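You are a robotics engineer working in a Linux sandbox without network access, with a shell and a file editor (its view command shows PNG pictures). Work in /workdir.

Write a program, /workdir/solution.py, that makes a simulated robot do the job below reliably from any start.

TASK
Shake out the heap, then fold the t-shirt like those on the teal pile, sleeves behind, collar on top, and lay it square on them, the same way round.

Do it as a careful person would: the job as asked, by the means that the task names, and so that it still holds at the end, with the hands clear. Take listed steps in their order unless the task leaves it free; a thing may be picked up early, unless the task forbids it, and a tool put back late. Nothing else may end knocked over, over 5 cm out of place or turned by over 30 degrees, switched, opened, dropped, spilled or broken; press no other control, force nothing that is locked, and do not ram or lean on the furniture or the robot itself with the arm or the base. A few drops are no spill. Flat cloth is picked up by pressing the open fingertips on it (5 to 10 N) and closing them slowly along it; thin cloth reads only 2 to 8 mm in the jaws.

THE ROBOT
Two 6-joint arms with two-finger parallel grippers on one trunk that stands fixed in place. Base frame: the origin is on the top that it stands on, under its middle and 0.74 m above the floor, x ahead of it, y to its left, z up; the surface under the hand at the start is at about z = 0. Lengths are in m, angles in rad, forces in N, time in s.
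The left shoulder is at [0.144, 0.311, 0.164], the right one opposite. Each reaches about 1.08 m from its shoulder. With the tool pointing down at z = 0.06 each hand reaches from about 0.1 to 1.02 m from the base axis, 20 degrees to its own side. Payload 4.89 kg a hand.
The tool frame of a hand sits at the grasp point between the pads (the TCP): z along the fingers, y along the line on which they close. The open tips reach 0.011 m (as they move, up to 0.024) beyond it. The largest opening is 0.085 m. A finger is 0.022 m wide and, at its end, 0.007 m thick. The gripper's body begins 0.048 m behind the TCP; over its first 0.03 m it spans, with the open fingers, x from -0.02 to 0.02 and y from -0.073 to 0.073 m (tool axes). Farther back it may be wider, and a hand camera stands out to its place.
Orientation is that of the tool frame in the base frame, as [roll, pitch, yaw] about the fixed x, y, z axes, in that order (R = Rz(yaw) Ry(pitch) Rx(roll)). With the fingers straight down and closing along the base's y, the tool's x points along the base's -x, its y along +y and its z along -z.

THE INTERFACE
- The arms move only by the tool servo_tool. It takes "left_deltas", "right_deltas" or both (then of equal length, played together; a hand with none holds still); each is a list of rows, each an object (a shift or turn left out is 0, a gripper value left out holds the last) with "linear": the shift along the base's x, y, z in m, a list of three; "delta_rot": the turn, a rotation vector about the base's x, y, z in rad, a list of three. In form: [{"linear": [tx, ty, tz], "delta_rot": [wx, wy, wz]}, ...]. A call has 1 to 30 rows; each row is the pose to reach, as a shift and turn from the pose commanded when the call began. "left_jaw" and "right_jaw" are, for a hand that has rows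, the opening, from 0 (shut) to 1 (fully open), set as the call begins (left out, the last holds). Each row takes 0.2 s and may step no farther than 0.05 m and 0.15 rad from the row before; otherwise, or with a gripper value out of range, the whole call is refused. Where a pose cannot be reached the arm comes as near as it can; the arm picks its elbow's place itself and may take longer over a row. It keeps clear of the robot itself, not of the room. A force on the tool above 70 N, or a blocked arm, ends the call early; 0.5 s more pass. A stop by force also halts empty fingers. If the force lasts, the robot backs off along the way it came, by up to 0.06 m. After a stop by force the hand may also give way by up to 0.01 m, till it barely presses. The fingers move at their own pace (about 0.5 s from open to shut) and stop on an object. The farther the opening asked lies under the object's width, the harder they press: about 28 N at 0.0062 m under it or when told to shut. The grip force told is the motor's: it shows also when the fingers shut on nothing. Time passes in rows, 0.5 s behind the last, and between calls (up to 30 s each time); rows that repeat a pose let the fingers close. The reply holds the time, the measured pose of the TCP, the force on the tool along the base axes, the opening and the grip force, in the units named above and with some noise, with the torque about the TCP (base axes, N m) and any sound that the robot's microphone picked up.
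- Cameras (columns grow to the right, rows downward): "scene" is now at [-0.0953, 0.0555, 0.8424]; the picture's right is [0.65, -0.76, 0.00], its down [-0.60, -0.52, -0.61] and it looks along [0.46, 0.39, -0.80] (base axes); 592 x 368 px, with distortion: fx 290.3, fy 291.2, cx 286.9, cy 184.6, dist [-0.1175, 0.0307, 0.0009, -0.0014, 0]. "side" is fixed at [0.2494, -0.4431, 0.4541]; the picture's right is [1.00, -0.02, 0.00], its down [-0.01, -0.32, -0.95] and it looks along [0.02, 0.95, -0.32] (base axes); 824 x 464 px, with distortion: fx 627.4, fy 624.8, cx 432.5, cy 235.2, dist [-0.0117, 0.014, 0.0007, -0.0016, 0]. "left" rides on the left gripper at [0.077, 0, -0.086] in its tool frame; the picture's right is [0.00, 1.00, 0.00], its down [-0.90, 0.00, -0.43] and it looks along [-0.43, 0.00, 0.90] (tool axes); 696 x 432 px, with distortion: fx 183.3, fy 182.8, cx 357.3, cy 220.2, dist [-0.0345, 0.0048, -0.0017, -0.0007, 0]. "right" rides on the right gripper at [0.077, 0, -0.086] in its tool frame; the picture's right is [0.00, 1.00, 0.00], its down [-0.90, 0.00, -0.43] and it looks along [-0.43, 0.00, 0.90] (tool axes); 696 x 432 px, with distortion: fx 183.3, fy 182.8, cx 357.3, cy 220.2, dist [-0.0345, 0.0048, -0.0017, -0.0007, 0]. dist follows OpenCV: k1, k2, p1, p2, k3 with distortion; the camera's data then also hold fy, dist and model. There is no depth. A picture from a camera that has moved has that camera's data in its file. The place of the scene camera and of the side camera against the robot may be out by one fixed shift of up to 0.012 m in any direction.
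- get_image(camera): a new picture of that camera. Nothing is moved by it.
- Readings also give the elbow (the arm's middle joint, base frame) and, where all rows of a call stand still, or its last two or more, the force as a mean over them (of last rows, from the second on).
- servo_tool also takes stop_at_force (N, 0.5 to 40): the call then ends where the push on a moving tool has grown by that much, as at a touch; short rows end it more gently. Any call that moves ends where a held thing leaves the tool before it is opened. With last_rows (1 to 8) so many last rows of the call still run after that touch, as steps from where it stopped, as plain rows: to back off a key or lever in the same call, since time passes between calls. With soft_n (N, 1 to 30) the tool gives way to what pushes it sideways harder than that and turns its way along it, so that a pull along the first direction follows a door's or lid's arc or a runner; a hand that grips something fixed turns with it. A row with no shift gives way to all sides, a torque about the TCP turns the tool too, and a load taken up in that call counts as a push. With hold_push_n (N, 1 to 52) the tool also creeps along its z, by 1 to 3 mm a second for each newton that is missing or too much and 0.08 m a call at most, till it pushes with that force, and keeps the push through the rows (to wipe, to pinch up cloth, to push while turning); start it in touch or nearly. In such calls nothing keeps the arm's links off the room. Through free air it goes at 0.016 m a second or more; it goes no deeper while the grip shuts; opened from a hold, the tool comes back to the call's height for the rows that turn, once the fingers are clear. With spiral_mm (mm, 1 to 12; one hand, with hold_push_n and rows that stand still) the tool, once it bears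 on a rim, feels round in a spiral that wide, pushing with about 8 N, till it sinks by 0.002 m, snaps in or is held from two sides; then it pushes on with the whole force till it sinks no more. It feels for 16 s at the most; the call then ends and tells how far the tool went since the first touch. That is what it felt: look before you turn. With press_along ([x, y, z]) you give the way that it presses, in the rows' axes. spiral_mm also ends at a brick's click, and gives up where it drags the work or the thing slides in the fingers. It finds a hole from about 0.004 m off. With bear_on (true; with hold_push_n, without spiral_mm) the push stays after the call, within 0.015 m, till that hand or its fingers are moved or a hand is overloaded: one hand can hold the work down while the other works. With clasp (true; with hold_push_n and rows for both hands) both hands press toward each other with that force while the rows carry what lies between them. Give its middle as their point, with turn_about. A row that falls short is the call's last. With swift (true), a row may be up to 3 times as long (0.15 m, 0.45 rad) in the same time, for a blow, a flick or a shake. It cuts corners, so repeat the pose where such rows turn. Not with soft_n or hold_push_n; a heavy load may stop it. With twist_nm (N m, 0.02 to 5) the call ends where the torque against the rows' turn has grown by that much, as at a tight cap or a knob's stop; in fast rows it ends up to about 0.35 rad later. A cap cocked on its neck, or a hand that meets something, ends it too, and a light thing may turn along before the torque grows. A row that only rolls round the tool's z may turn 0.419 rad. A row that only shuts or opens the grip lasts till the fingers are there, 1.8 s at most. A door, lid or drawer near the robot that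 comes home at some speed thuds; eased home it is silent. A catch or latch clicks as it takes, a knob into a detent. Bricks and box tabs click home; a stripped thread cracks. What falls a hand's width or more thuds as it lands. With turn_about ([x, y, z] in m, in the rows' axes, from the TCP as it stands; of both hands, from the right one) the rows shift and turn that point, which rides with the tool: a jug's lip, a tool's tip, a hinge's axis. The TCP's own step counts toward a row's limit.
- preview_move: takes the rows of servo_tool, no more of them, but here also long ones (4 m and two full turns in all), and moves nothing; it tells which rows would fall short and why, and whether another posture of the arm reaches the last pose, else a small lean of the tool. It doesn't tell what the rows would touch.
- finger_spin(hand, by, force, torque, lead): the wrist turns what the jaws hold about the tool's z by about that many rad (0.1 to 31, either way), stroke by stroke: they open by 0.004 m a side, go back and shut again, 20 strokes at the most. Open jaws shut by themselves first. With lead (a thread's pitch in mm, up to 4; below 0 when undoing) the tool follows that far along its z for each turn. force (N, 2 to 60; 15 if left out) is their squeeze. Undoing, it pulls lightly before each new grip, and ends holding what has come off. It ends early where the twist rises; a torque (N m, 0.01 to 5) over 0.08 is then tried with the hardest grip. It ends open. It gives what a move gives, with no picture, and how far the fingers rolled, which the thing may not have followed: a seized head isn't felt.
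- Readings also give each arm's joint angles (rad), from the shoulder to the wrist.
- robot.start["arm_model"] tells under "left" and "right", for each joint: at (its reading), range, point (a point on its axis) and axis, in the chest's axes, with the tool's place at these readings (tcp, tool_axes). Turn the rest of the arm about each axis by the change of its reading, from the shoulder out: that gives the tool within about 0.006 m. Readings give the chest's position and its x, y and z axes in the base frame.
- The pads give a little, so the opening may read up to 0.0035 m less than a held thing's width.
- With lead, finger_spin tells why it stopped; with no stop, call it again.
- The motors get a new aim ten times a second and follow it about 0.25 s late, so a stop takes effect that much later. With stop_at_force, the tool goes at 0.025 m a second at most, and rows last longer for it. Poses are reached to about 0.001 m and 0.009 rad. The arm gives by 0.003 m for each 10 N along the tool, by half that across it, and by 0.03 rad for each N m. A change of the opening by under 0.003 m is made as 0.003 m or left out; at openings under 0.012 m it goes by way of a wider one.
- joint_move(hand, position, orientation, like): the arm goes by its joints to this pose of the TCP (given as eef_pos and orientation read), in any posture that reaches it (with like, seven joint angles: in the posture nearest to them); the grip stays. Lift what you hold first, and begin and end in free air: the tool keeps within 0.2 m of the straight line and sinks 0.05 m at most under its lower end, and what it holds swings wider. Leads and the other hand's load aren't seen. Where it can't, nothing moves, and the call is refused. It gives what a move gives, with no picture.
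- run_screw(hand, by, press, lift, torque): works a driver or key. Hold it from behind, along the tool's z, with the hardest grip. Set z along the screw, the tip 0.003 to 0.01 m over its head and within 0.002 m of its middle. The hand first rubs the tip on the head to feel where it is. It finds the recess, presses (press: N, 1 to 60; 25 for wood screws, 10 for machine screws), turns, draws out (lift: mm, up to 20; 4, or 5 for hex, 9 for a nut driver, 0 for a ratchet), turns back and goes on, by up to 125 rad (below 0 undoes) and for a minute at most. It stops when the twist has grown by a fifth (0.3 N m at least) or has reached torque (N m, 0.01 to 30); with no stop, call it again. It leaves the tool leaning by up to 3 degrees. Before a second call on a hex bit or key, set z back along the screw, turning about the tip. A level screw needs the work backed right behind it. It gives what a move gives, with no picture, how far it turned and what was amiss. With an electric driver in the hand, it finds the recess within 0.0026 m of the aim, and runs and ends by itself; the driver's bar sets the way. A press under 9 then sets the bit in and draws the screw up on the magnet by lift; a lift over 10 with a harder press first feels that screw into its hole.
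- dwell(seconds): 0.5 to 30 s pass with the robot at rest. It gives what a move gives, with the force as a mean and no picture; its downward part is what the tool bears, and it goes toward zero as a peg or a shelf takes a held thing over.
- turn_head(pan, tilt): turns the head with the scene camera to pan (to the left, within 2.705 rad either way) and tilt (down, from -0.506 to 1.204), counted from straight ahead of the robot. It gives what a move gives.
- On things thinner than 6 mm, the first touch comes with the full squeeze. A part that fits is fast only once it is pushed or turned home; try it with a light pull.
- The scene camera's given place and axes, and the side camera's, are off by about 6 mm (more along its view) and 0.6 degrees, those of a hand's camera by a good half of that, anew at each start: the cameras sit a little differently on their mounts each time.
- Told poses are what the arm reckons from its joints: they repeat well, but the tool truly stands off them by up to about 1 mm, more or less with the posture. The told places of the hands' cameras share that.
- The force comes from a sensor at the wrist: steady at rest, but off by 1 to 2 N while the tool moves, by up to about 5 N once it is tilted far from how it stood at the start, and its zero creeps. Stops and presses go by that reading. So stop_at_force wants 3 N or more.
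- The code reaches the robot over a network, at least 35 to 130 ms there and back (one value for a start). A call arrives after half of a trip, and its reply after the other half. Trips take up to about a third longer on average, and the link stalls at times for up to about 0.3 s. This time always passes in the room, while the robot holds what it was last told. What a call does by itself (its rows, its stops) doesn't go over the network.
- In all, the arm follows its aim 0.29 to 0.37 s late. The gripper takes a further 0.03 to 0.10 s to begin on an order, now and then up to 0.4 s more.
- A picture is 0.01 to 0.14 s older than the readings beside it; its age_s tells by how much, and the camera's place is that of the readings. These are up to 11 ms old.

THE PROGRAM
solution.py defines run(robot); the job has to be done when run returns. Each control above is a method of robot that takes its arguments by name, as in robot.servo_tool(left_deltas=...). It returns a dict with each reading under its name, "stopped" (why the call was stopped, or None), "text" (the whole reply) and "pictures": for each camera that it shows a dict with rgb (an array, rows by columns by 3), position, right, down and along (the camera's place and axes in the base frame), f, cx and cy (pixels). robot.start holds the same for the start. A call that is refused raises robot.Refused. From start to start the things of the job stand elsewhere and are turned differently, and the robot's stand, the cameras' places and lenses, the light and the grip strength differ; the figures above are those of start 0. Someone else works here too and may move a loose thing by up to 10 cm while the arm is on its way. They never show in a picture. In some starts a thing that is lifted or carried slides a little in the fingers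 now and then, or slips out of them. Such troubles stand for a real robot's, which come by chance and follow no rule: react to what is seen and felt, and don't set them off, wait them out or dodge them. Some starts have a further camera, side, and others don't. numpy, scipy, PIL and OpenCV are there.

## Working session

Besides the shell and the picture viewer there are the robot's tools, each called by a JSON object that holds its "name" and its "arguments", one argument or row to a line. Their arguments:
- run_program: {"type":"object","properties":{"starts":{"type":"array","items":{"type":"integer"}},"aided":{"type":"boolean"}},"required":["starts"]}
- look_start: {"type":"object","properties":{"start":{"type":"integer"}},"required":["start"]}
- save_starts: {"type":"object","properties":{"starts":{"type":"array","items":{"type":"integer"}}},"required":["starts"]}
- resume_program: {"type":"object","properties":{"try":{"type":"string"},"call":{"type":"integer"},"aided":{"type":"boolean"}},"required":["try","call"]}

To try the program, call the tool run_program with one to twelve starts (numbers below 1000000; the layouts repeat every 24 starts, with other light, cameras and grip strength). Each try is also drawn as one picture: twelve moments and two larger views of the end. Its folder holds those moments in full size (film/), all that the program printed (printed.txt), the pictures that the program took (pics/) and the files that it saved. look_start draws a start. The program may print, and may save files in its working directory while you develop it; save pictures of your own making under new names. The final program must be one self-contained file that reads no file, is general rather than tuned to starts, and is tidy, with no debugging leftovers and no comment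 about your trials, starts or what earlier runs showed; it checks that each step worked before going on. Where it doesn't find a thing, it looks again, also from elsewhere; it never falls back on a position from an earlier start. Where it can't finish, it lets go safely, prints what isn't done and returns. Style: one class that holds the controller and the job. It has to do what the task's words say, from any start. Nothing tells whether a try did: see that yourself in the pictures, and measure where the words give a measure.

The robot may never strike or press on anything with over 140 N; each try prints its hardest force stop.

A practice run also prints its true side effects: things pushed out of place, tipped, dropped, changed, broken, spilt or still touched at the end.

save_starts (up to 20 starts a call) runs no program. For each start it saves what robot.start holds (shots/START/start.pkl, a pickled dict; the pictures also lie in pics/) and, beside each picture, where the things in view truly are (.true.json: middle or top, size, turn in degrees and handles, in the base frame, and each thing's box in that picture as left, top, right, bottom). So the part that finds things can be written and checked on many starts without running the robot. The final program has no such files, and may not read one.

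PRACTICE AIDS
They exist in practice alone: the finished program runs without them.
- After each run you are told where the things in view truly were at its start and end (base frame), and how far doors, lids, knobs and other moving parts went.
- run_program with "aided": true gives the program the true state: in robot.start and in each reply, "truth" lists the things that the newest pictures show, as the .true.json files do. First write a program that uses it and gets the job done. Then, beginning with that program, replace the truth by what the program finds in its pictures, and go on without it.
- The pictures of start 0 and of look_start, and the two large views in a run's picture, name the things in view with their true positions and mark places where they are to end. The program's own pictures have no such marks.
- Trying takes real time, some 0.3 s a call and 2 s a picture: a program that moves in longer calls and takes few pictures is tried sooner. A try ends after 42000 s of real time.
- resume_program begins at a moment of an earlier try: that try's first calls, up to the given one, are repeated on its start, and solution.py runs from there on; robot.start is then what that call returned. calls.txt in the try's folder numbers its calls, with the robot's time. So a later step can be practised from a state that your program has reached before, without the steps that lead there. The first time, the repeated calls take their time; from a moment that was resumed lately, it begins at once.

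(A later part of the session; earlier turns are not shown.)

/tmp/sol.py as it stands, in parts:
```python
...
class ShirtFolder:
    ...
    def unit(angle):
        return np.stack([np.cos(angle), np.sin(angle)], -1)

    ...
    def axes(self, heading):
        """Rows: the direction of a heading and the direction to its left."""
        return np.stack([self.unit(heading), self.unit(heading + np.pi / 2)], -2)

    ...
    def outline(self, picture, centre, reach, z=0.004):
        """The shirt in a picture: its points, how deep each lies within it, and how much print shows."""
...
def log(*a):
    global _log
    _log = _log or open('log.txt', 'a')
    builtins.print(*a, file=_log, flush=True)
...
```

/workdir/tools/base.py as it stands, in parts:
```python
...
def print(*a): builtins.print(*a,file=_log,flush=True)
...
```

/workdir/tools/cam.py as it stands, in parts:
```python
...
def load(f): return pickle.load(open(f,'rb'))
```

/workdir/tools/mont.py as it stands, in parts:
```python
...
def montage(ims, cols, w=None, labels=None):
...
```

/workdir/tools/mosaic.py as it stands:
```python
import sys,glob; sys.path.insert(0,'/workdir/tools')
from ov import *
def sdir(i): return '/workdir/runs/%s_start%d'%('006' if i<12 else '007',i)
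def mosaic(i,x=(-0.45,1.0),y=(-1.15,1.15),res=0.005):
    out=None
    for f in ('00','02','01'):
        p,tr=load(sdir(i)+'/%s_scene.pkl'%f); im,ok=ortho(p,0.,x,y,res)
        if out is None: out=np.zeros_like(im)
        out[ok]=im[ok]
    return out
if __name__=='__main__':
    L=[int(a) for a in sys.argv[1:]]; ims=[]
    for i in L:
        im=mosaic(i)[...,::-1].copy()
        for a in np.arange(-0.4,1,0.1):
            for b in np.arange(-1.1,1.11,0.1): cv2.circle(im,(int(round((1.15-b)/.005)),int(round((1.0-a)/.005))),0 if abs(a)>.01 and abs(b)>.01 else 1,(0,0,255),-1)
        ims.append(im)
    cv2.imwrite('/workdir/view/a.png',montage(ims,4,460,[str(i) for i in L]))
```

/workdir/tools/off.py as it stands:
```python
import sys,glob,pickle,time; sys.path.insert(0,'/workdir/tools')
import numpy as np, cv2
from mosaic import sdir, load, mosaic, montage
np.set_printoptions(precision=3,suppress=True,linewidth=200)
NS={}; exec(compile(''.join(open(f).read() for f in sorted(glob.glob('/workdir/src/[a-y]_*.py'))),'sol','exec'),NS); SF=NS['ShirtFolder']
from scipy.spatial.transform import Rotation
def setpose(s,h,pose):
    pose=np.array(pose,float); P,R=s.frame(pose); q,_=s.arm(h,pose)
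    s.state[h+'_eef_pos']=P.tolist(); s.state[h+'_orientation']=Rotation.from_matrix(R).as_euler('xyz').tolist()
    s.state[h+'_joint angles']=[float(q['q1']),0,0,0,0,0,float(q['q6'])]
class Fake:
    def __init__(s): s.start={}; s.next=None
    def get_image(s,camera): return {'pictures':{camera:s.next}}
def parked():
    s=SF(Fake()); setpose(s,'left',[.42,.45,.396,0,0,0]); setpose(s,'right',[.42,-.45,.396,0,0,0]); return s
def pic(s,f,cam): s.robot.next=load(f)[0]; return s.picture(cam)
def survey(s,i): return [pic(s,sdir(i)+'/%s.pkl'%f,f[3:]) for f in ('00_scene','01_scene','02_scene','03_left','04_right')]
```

View /workdir/runs/022_start13/film.png

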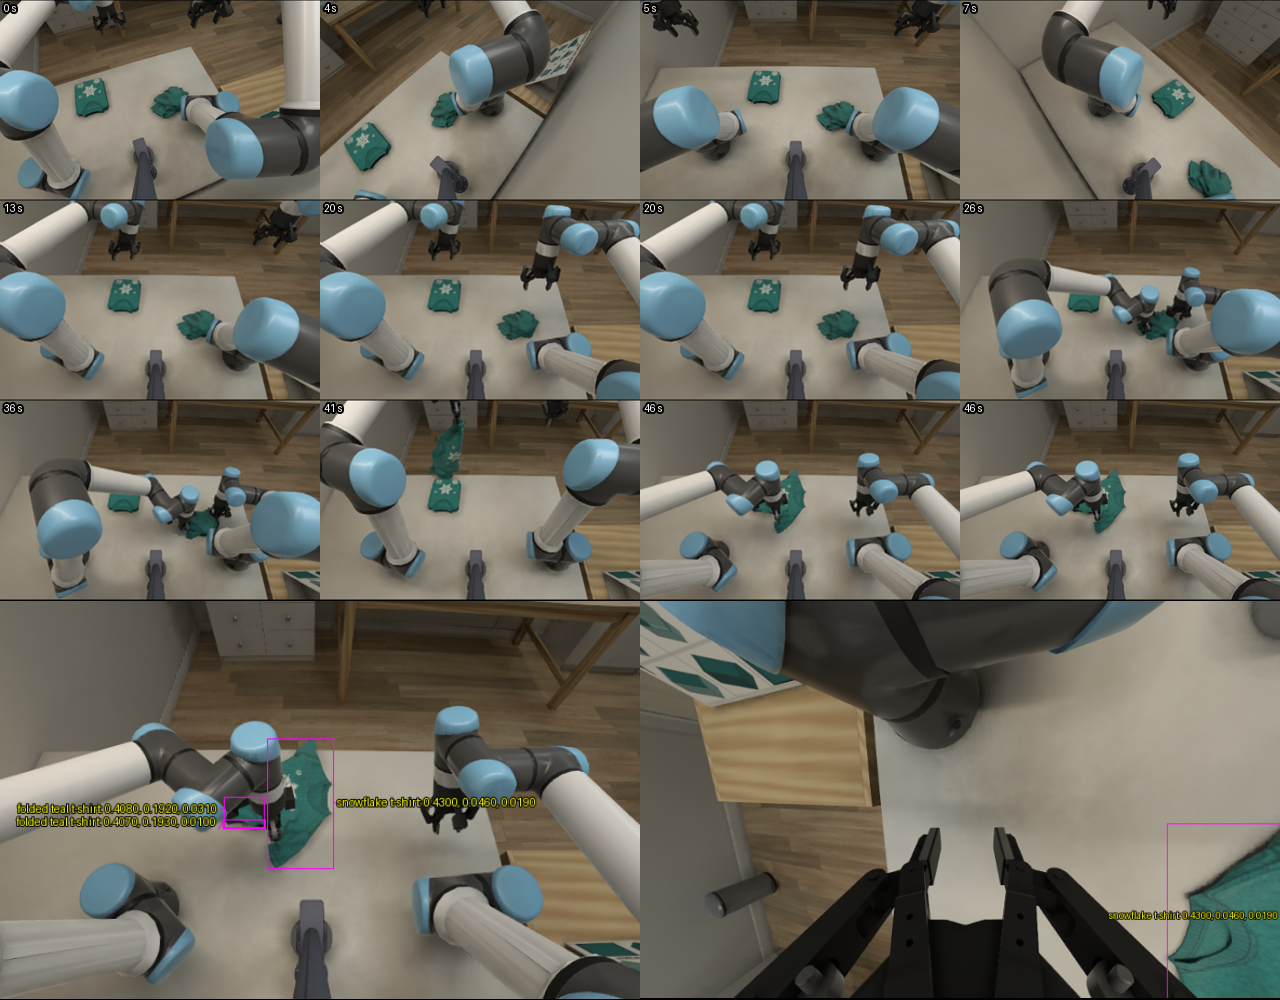

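```bash
cd /workdir; for s in 2 7 11 17 20 0 4 3 16 5; do echo == $s; grep -A4 "PINCH shake_out" runs/022_start$s/log.txt | cut -c1-200; done; sed -n '/STEP spread_out/,/PLAN turn_over/p' runs/022_start7/log.txt | cut -c1-170
```

```text
== 2
PINCH shake_out [0.0067, 0.0065]
    servo_tool 19 t 41.8 real 179 L [ 0.151  0.105  0.4    0.669 -0.034  0.046] [2.8, -4.6, 0.0] 0.0065 R [ 0.359 -0.256  0.4   -0.009 -0.001 -0.067] [-2.9, 5.3, -1.3] 0.0067 
    servo_tool 14 t 45.4 real 143 L [ 0.15   0.107  0.4    0.679 -0.041  0.05 ] [2.8, -5.1, 0.0] 0.0065 R [ 0.361 -0.257  0.4   -0.009 -0.003 -0.06 ] [-2.5, 5.4, -0.8] 0.0067 
    servo_tool 13 t 49.1 real 139 L [ 0.446  0.276  0.041  0.671 -0.038  0.05 ] [2.0, -5.4, 0.6] 0.0065 R [ 0.656 -0.088  0.041 -0.009 -0.198 -0.055] [-3.4, 5.5, -0.9] 0.0067 
    servo_tool 5 t 50.9 real 45 L [ 0.442  0.281  0.165  0.671 -0.031  0.04 ] [-0.4, 0.0, 0.3] 0.0256 R [ 0.647 -0.09   0.163 -0.01  -0.205 -0.055] [-0.4, 0.6, -1.4] 0.026 
== 7
PINCH shake_out [0.0061, 0.0065]
    servo_tool 24 t 73.4 real 239 L [ 0.56   0.212  0.397  1.58  -0.616  0.001] [-5.5, -5.0, 0.1] 0.0055 R [ 0.267 -0.082  0.397  1.889 -0.058 -0.016] [6.2, 5.6, -1.6] 0.0044 
    servo_tool 14 t 76.8 real 134 L [ 0.564  0.214  0.401  1.569 -0.62   0.005] [-7.2, -5.6, -0.1] 0.0055 R [ 0.266 -0.083  0.4    1.881 -0.059 -0.022] [6.7, 7.3, -1.3] 0.0047 
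    servo_tool 13 t 80.3 real 134 L [ 0.323  0.455  0.039  1.57   0.056 -0.002] [-6.5, -7.1, -0.3] 0.0055 R [ 0.026  0.159  0.041  1.88   0.237 -0.314] [8.5, 5.4, -0.1] 0.0044 
    servo_tool 5 t 82.0 real 40 L [0.332 0.462 0.165 1.581 0.195 0.134] [-0.5, -0.8, -0.2] 0.0256 R [ 0.033  0.142  0.161  1.887  0.245 -0.312] [1.6, -1.4, -0.9] 0.0256 
== 11
PINCH shake_out [0.0072, 0.0046]
    servo_tool 20 t 44.6 real 218 L [ 0.13   0.165  0.398 -0.381  0.016  0.058] [3.4, -6.1, -0.7] 0.0068 R [ 0.338 -0.197  0.395 -0.039  0.001 -0.063] [-3.5, 6.4, -0.2] 0.0046 
    servo_tool 14 t 48.1 real 131 L [ 0.13   0.166  0.4   -0.384  0.025  0.057] [3.8, -6.8, -0.9] 0.0068 R [ 0.34  -0.197  0.4   -0.039  0.001 -0.063] [-4.6, 7.2, -0.7] 0.0046 
    servo_tool 13 t 51.7 real 144 L [ 0.425  0.336  0.04  -0.377  0.025  0.058] [4.0, -7.6, -1.0] 0.0068 R [ 0.635 -0.027  0.041 -0.035 -0.198 -0.057] [-4.1, 7.1, 0.8] 0.0046 
    servo_tool 5 t 53.9 real 59 L [ 0.425  0.343  0.165 -0.375  0.022  0.048] [0.6, 0.4, -0.5] 0.0255 R [ 0.629 -0.03   0.164 -0.047 -0.214 -0.056] [0.0, -0.2, -0.1] 0.0251 
== 17
PINCH shake_out [0.006, 0.0041]
    servo_tool 20 t 57.9 real 192 L [ 0.138 -0.025  0.4    0.15  -0.02   0.059] [7.4, -3.8, -0.9] 0.0065 R [ 0.469 -0.278  0.4    0.428  0.028 -0.062] [-7.3, 5.2, -0.3] 0.0041 
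    servo_tool 14 t 61.4 real 134 L [ 0.138 -0.023  0.401  0.142 -0.005  0.068] [7.8, -4.8, -1.2] 0.0065 R [ 0.471 -0.279  0.399  0.432  0.035 -0.049] [-7.4, 5.5, -0.2] 0.0041 
    servo_tool 13 t 65.0 real 142 L [ 0.346  0.247  0.041  0.152 -0.007  0.059] [7.9, -5.4, -0.4] 0.0065 R [ 0.679 -0.008  0.04   0.428 -0.4   -0.056] [-7.3, 4.8, 0.8] 0.0041 
    servo_tool 5 t 67.1 real 51 L [ 0.341  0.252  0.163  0.152 -0.     0.048] [0.3, 0.7, -0.6] 0.0252 R [ 0.664 -0.012  0.163  0.419 -0.405 -0.046] [0.1, 0.1, 0.4] 0.0259 
== 20
PINCH shake_out [0.0072, 0.0068]
    servo_tool 24 t 61.7 real 232 L [ 0.449  0.317  0.397 -1.767  0.063 -0.015] [-6.3, -3.1, -0.1] 0.0072 R [ 0.118  0.062  0.396 -1.39  -0.058 -0.018] [6.3, 4.4, -0.4] 0.0044 
    servo_tool 14 t 65.3 real 140 L [ 0.451  0.318  0.4   -1.765  0.061 -0.008] [-6.2, -4.6, -0.5] 0.0072 R [ 0.118  0.063  0.4   -1.383 -0.054 -0.012] [6.3, 4.4, -0.2] 0.0044 
    servo_tool 13 t 68.7 real 146 L [ 0.656  0.048  0.04  -1.765 -0.356 -0.013] [-4.4, -4.6, -0.1] 0.0072 R [ 0.325 -0.206  0.041 -1.391 -0.061 -0.011] [5.5, 4.5, 0.1] 0.0044 
    servo_tool 5 t 70.4 real 35 L [ 0.646  0.051  0.163 -1.763 -0.371 -0.013] [1.1, -1.1, -0.6] 0.0253 R [ 0.321 -0.209  0.163 -1.382 -0.053 -0.001] [-0.1, 0.5, -0.7] 0.0253 
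== 0
PINCH shake_out [0.0043, 0.0059]
    servo_tool 20 t 57.8 real 189 L [ 0.144  0.118  0.4   -0.392  0.03   0.063] [3.3, -8.1, -0.2] 0.0043 R [ 0.303 -0.265  0.396 -0.156 -0.006 -0.069] [-3.2, 8.4, 0.4] 0.0047 
    servo_tool 14 t 61.3 real 149 L [ 0.144  0.121  0.4   -0.398  0.018  0.057] [3.3, -9.6, -0.5] 0.0043 R [ 0.304 -0.267  0.4   -0.162 -0.007 -0.061] [-3.6, 9.5, 0.0] 0.0047 
    servo_tool 13 t 64.8 real 153 L [ 0.458  0.251  0.04  -0.398  0.019  0.059] [3.2, -10.6, 0.5] 0.0043 R [ 0.619 -0.137  0.041 -0.16  -0.429 -0.053] [-3.7, 10.8, 1.3] 0.0047 
    servo_tool 5 t 67.1 real 62 L [ 0.458  0.257  0.165 -0.392  0.027  0.046] [-0.4, -0.6, 0.3] 0.0257 R [ 0.604 -0.141  0.161 -0.161 -0.435 -0.053] [0.8, 0.5, 1.0] 0.0257 
== 4
PINCH shake_out [0.0061, 0.0029]
    servo_tool 28 t 48.6 real 240 L [ 0.319  0.231  0.4    0.698 -0.042  0.044] [0.5, -2.3, -0.6] 0.0051 R [ 0.264 -0.183  0.401  0.168  0.007 -0.071] [0.1, 2.4, -0.3] 0.0029 
    servo_tool 14 t 52.1 real 108 L [ 0.319  0.234  0.4    0.702 -0.035  0.049] [0.7, -3.1, -0.5] 0.0051 R [ 0.264 -0.184  0.401  0.161  0.009 -0.054] [0.3, 3.0, -0.3] 0.0029 
    servo_tool 13 t 55.5 real 110 L [ 0.656  0.188  0.04   0.705 -0.239  0.048] [1.0, -2.6, -0.6] 0.0051 R [ 0.602 -0.227  0.04   0.161  0.015 -0.06 ] [0.1, 2.3, 0.0] 0.0029 
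    servo_tool 5 t 57.2 real 36 L [ 0.648  0.192  0.164  0.696 -0.241  0.04 ] [1.1, -0.4, -1.0] 0.0253 R [ 0.602 -0.231  0.165  0.163  0.003 -0.06 ] [0.1, -0.5, 0.2] 0.026 
== 3
PINCH shake_out [0.0048, 0.0048]
    servo_tool 17 t 57.1 real 173 L [ 0.57  -0.095  0.4   -0.579  0.034  0.065] [-0.2, -14.9, 0.3] 0.0048 R [ 0.572 -0.505  0.4    0.121  0.149 -0.213] [-0.4, 14.4, 0.3] 0.0048 
    servo_tool 14 t 60.6 real 176 L [ 0.57  -0.091  0.401 -0.589  0.032  0.056] [-0.4, -17.8, 0.1] 0.0051 R [ 0.569 -0.509  0.4    0.121  0.147 -0.202] [-0.4, 17.6, 0.1] 0.0048 
    servo_tool 13 t 64.0 real 167 L [ 0.232 -0.091  0.041 -0.578  0.034  0.05 ] [-0.5, -19.1, 0.0] 0.0051 R [ 0.23  -0.51   0.039  0.119  0.146 -0.208] [0.3, 18.8, 0.8] 0.0048 
    servo_tool 5 t 66.2 real 63 L [ 0.229 -0.081  0.163 -0.584  0.036  0.029] [-0.2, -0.5, -0.1] 0.0261 R [ 0.235 -0.524  0.165  0.122  0.15  -0.174] [-0.7, 0.0, 0.1] 0.0261 
== 16
PINCH shake_out [0.0045, 0.0059]
    servo_tool 18 t 47.1 real 243 L [ 0.47  -0.009  0.397 -3.411  0.013  0.06 ] [3.5, -14.2, -0.3] 0.0039 R [ 0.577 -0.409  0.397  0.389  0.228 -0.067] [-3.1, 13.8, -0.1] 0.0059 
    servo_tool 14 t 50.7 real 146 L [ 0.47  -0.009  0.401 -3.416  0.011  0.059] [3.7, -15.7, -0.6] 0.0045 R [ 0.578 -0.413  0.4    0.394  0.222 -0.057] [-3.7, 15.7, -0.1] 0.0059 
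    servo_tool 13 t 54.0 real 129 L [ 0.141 -0.098  0.042 -3.416  0.01   0.06 ] [4.4, -15.8, -0.2] 0.0045 R [ 0.249 -0.502  0.04   0.386  0.219 -0.06 ] [-3.4, 15.6, 0.3] 0.0059 
    servo_tool 5 t 55.7 real 48 L [ 0.139 -0.088  0.162 -3.406  0.025  0.038] [-0.2, -0.1, -0.9] 0.0252 R [ 0.259 -0.509  0.165  0.393  0.219 -0.031] [0.6, -0.6, 0.3] 0.0252 
== 5
PINCH shake_out [0.0036, 0.0064]
    servo_tool 20 t 61.2 real 205 L [ 0.562 -0.005  0.4   -3.078 -0.007  0.073] [6.2, -12.4, -0.9] 0.0041 R [ 0.767 -0.362  0.4   -2.628  0.034 -0.066] [-7.4, 11.9, -0.6] 0.0069 
    servo_tool 14 t 64.8 real 162 L [ 0.559 -0.004  0.4   -3.079 -0.006  0.062] [7.0, -14.5, -0.6] 0.0043 R [ 0.769 -0.367  0.4   -2.632  0.037 -0.058] [-7.9, 13.1, -0.9] 0.0069 
    servo_tool 13 t 68.3 real 153 L [ 0.267 -0.173  0.042 -3.079 -0.004  0.059] [7.2, -13.8, -1.1] 0.0043 R [ 0.475 -0.538  0.039 -2.634  0.029 -0.056] [-8.4, 13.5, 0.5] 0.0069 
    servo_tool 5 t 70.0 real 32 L [ 0.261 -0.167  0.163 -3.07   0.004  0.044] [0.3, -0.1, -0.4] 0.0256 R [ 0.479 -0.543  0.166 -2.627  0.015 -0.035] [-0.3, -0.4, 0.1] 0.0256 
STEP spread_out 12.9 (array([0.236, 0.234]), (array([0.3 , 0.08]), np.float64(2.0943951023931895)))
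    servo_tool 3 t 39.1 real 17 L [ 0.285  0.303  0.316  0.499  0.175 -0.306] [-0.2, -0.6, -0.8] 0.0851 R [ 0.14  -0.134  0.257  0.499 -0.177  0.305] [-2.4, -0.7, -0.9] 0
HEM [0.298 0.615] print 0.0001 cut 0.00 area 0.029 length 0.171
STEP shake_out 39.1 
PLAN shake_out cost 3.3 apart 0.017
PLAN   left slack 0.013 [ 0.197  0.321  0.006  2.672  0.362 -0.116] [0.322 0.455 0.04  1.574 0.06  0.   ] spin -63 leans 0.38 0.06
PLAN   right slack 0.013 [ 0.259  0.13   0.002  2.983 -0.009 -0.059] [ 0.025  0.158  0.04   1.885  0.24  -0.316] spin -63 leans 0.06 0.40
    servo_tool 9 t 56.6 real 12 L [ 0.197  0.321  0.091  2.676  0.359 -0.117] [0.0, -0.6, -0.8] 0.0593 R [ 0.26   0.129  0.086  2.987 -0.007 -0.056] [-0.2, -0.9, -0.2] 0.
    servo_tool 3 t 57.9 real 27 L [ 0.198  0.321  0.007  2.671  0.36  -0.12 ] [-0.2, -1.5, 0.2] 0.0593 R [ 0.26   0.13   0.003  2.985 -0.009 -0.059] [0.1, 0.0, -0.3] 0.06
    servo_tool 1 t 59.7 real 80 L [ 0.198  0.321  0.006  2.669  0.362 -0.114] [-0.9, -2.1, 5.5] 0.0431 R [ 0.26   0.13   0.     2.976 -0.01  -0.062] [-1.4, -1.4, 7.7] 0.0
    servo_tool 1 t 60.9 real 55 L [ 0.198  0.32   0.007  2.665  0.366 -0.11 ] [-1.0, -3.8, 9.1] 0.026 R [ 0.26   0.131  0.002  2.976 -0.013 -0.068] [0.7, 1.2, 7.7] 0.0268
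    servo_tool 1 t 62.1 real 62 L [ 0.198  0.321  0.009  2.664  0.356 -0.117] [-0.5, -2.3, 6.9] 0.0148 R [ 0.26   0.131  0.003  2.976 -0.016 -0.068] [1.2, 0.9, 6.5] 0.014
    servo_tool 1 t 67.8 real 316 L [ 0.199  0.32   0.009  2.664  0.358 -0.114] [-1.5, -2.1, 6.0] 0.0061 R [ 0.26   0.131  0.003  2.976 -0.009 -0.068] [0.7, 1.1, 8.5] 0.00
PINCH shake_out [0.0061, 0.0065]
    servo_tool 24 t 73.4 real 239 L [ 0.56   0.212  0.397  1.58  -0.616  0.001] [-5.5, -5.0, 0.1] 0.0055 R [ 0.267 -0.082  0.397  1.889 -0.058 -0.016] [6.2, 5.6, -1.6] 0.
    servo_tool 14 t 76.8 real 134 L [ 0.564  0.214  0.401  1.569 -0.62   0.005] [-7.2, -5.6, -0.1] 0.0055 R [ 0.266 -0.083  0.4    1.881 -0.059 -0.022] [6.7, 7.3, -1.3] 0
    servo_tool 13 t 80.3 real 134 L [ 0.323  0.455  0.039  1.57   0.056 -0.002] [-6.5, -7.1, -0.3] 0.0055 R [ 0.026  0.159  0.041  1.88   0.237 -0.314] [8.5, 5.4, -0.1] 0
    servo_tool 5 t 82.0 real 40 L [0.332 0.462 0.165 1.581 0.195 0.134] [-0.5, -0.8, -0.2] 0.0256 R [ 0.033  0.142  0.161  1.887  0.245 -0.312] [1.6, -1.4, -0.9] 0.0256 
DONE shake_out 82.0 (array([0.28, 0.2 ]), np.float64(2.3561944901923386)) 
    servo_tool 6 t 84.8 real 58 L [ 0.291  0.213  0.35   0.999 -0.001 -0.002] [0.3, -0.3, 0.3] 0.0851 R [ 0.033  0.142  0.16   1.89   0.248 -0.311] [1.4, -1.5, -1.2] 0.02
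BOX spread_out {'centre': array([0.173, 0.184]), 'heading': np.float64(1.1659044946774626), 'size': array([0.371, 0.271])}
    servo_tool 6 t 87.2 real 44 L [ 0.249  0.183  0.381  0.004 -0.002 -0.006] [0.1, 0.2, -0.2] 0.0851 R [ 0.2   -0.     0.17   1.894  0.006 -0.   ] [-0.2, -0.4, -0.2] 0.0
HEM [-0.382  0.982] print 0.0004 cut 0.00 area 0.083 length 0.296
STEP turn_over 87.2 
PLAN turn_over cost 2.0 apart 0.019
```

```bash
cd /workdir; R=0.16 tools/py tools/v.py 022 all 330 6 spread_out_look#0
```

```text
(no output)
```

View /workdir/view/a.png

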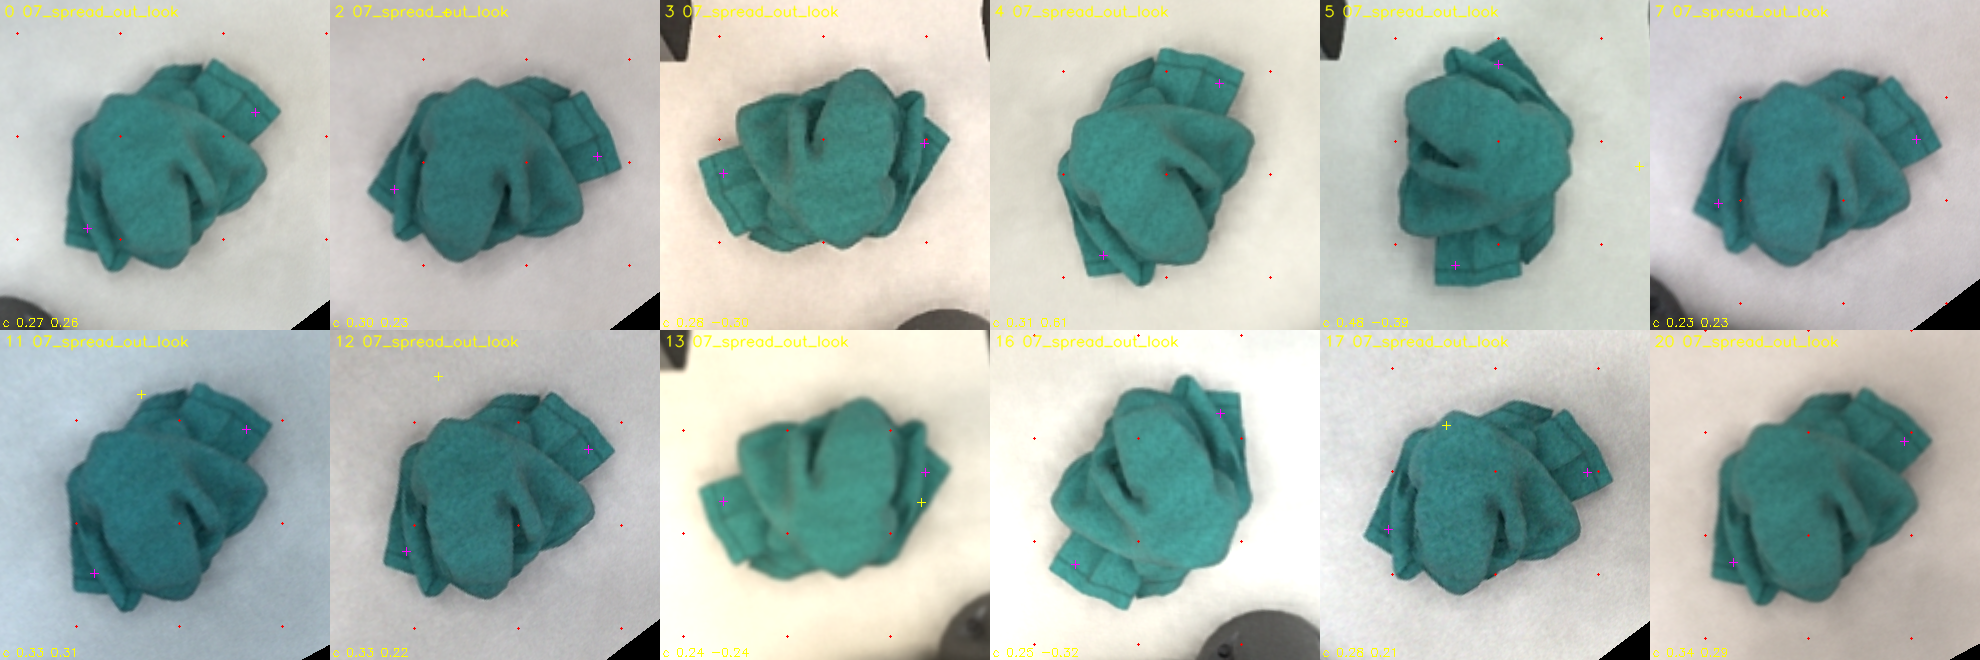

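```bash
cd /workdir; cat > tools/sides.py <<'EOF'
"""sides.py run: outlines flat / after fold 1 / after fold 2 in the flat shirt's frame, collar up"""
from off import *
import re,os
s=parked(); ims=[];lab=[]; K=900
for d in sorted(glob.glob('/workdir/runs/'+sys.argv[1]+'*'),key=lambda d:int(d.split('start')[1])):
    t=open(d+'/log.txt').read(); m=re.findall(r'FLAT \(array\(\[ *(\S+) *, *(\S+) *\]\), np.float64\((\S+)\), np.float64\((\S+)\)\)',t)
    if not m: continue
    x,y,h,Ln=map(float,m[-1]); ax=s.axes(h); neck=np.array([x,y])-Ln/2*s.unit(h); s.table=[(np.array([1.,0]),9,False)]
    g=lambda n:sorted(glob.glob(d+'/[0-9][0-9]_'+n+'.pkl'))
    fs=[f[-1] for f in (g('spread_out_look'),g('fold_sides_look'),g('halve_look') or g('stack_look'),g('halve_look') and g('stack_look')) if f]
    im=np.zeros((520,520,3),'u1'); px=lambda P:np.round(np.c_[260+K*((P-neck)@ax.T)[:,1],40+K*((P-neck)@ax.T)[:,0]]).astype('i4')
    for v in (-.095,0,.095): cv2.line(im,(int(260+K*v),0),(int(260+K*v),520),(70,70,70))
    for v in (0,.235): cv2.line(im,(0,int(40+K*v)),(520,int(40+K*v)),(70,70,70))
    o=d.split('start')[1]
    for f,col in zip(fs,((255,255,255),(0,255,255),(0,0,255),(0,255,0))):
        p=load(f)[0]; s.pile=p['pile']; sh=s.outline(p,np.array([x,y]),0.42,0.006)
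        if not sh: continue
        for q in px(sh['points'][sh['depth']<0.002]): cv2.circle(im,tuple(map(int,q)),1,col,-1)
        for k,q in p.get('marks',[]): cv2.drawMarker(im,tuple(map(int,px(q[None])[0])),col,1 if k else 0,12,2)
        loc=(sh['points']-neck)@ax.T
        if col==(0,0,255): o+=' '+' '.join('%4.0f/%4.0f'%tuple(1000*np.percentile(loc[abs(loc[:,0]-st)<0.004,1],(100,0))) for st in (.06,.12,.18,.24,.32,.37))
    print(o); ims.append(im); lab.append(d.split('start')[1])
cv2.imwrite('/workdir/view/a.png',montage(ims,4 if len(ims)>9 else 3,480,lab))
EOF
tools/py tools/sides.py 022
```

```text
0   83/ -82   80/ -83   77/ -83   77/ -84   78/ -87   76/ -89
2   72/ -90   71/ -91   74/ -94   79/ -95   76/ -98   73/-100
3   75/ -90   77/ -90   77/ -92   79/ -97   78/ -95   72/ -93
4   62/ -87   61/ -89   62/ -90   62/ -90   62/ -88   60/ -84
5   79/ -84   81/ -87   77/ -86   74/ -86   70/ -82   68/ -84
11   70/ -85   75/ -86   73/ -90   74/ -93   74/ -97   73/ -99
16   83/ -88   82/ -90   78/ -92   77/ -96   75/ -95   73/ -93
17   68/ -95   67/ -97   65/ -99   65/ -97   68/-100   66/ -97
20   90/ -88   87/ -82   83/ -83   81/ -86   76/ -87   71/ -85
```

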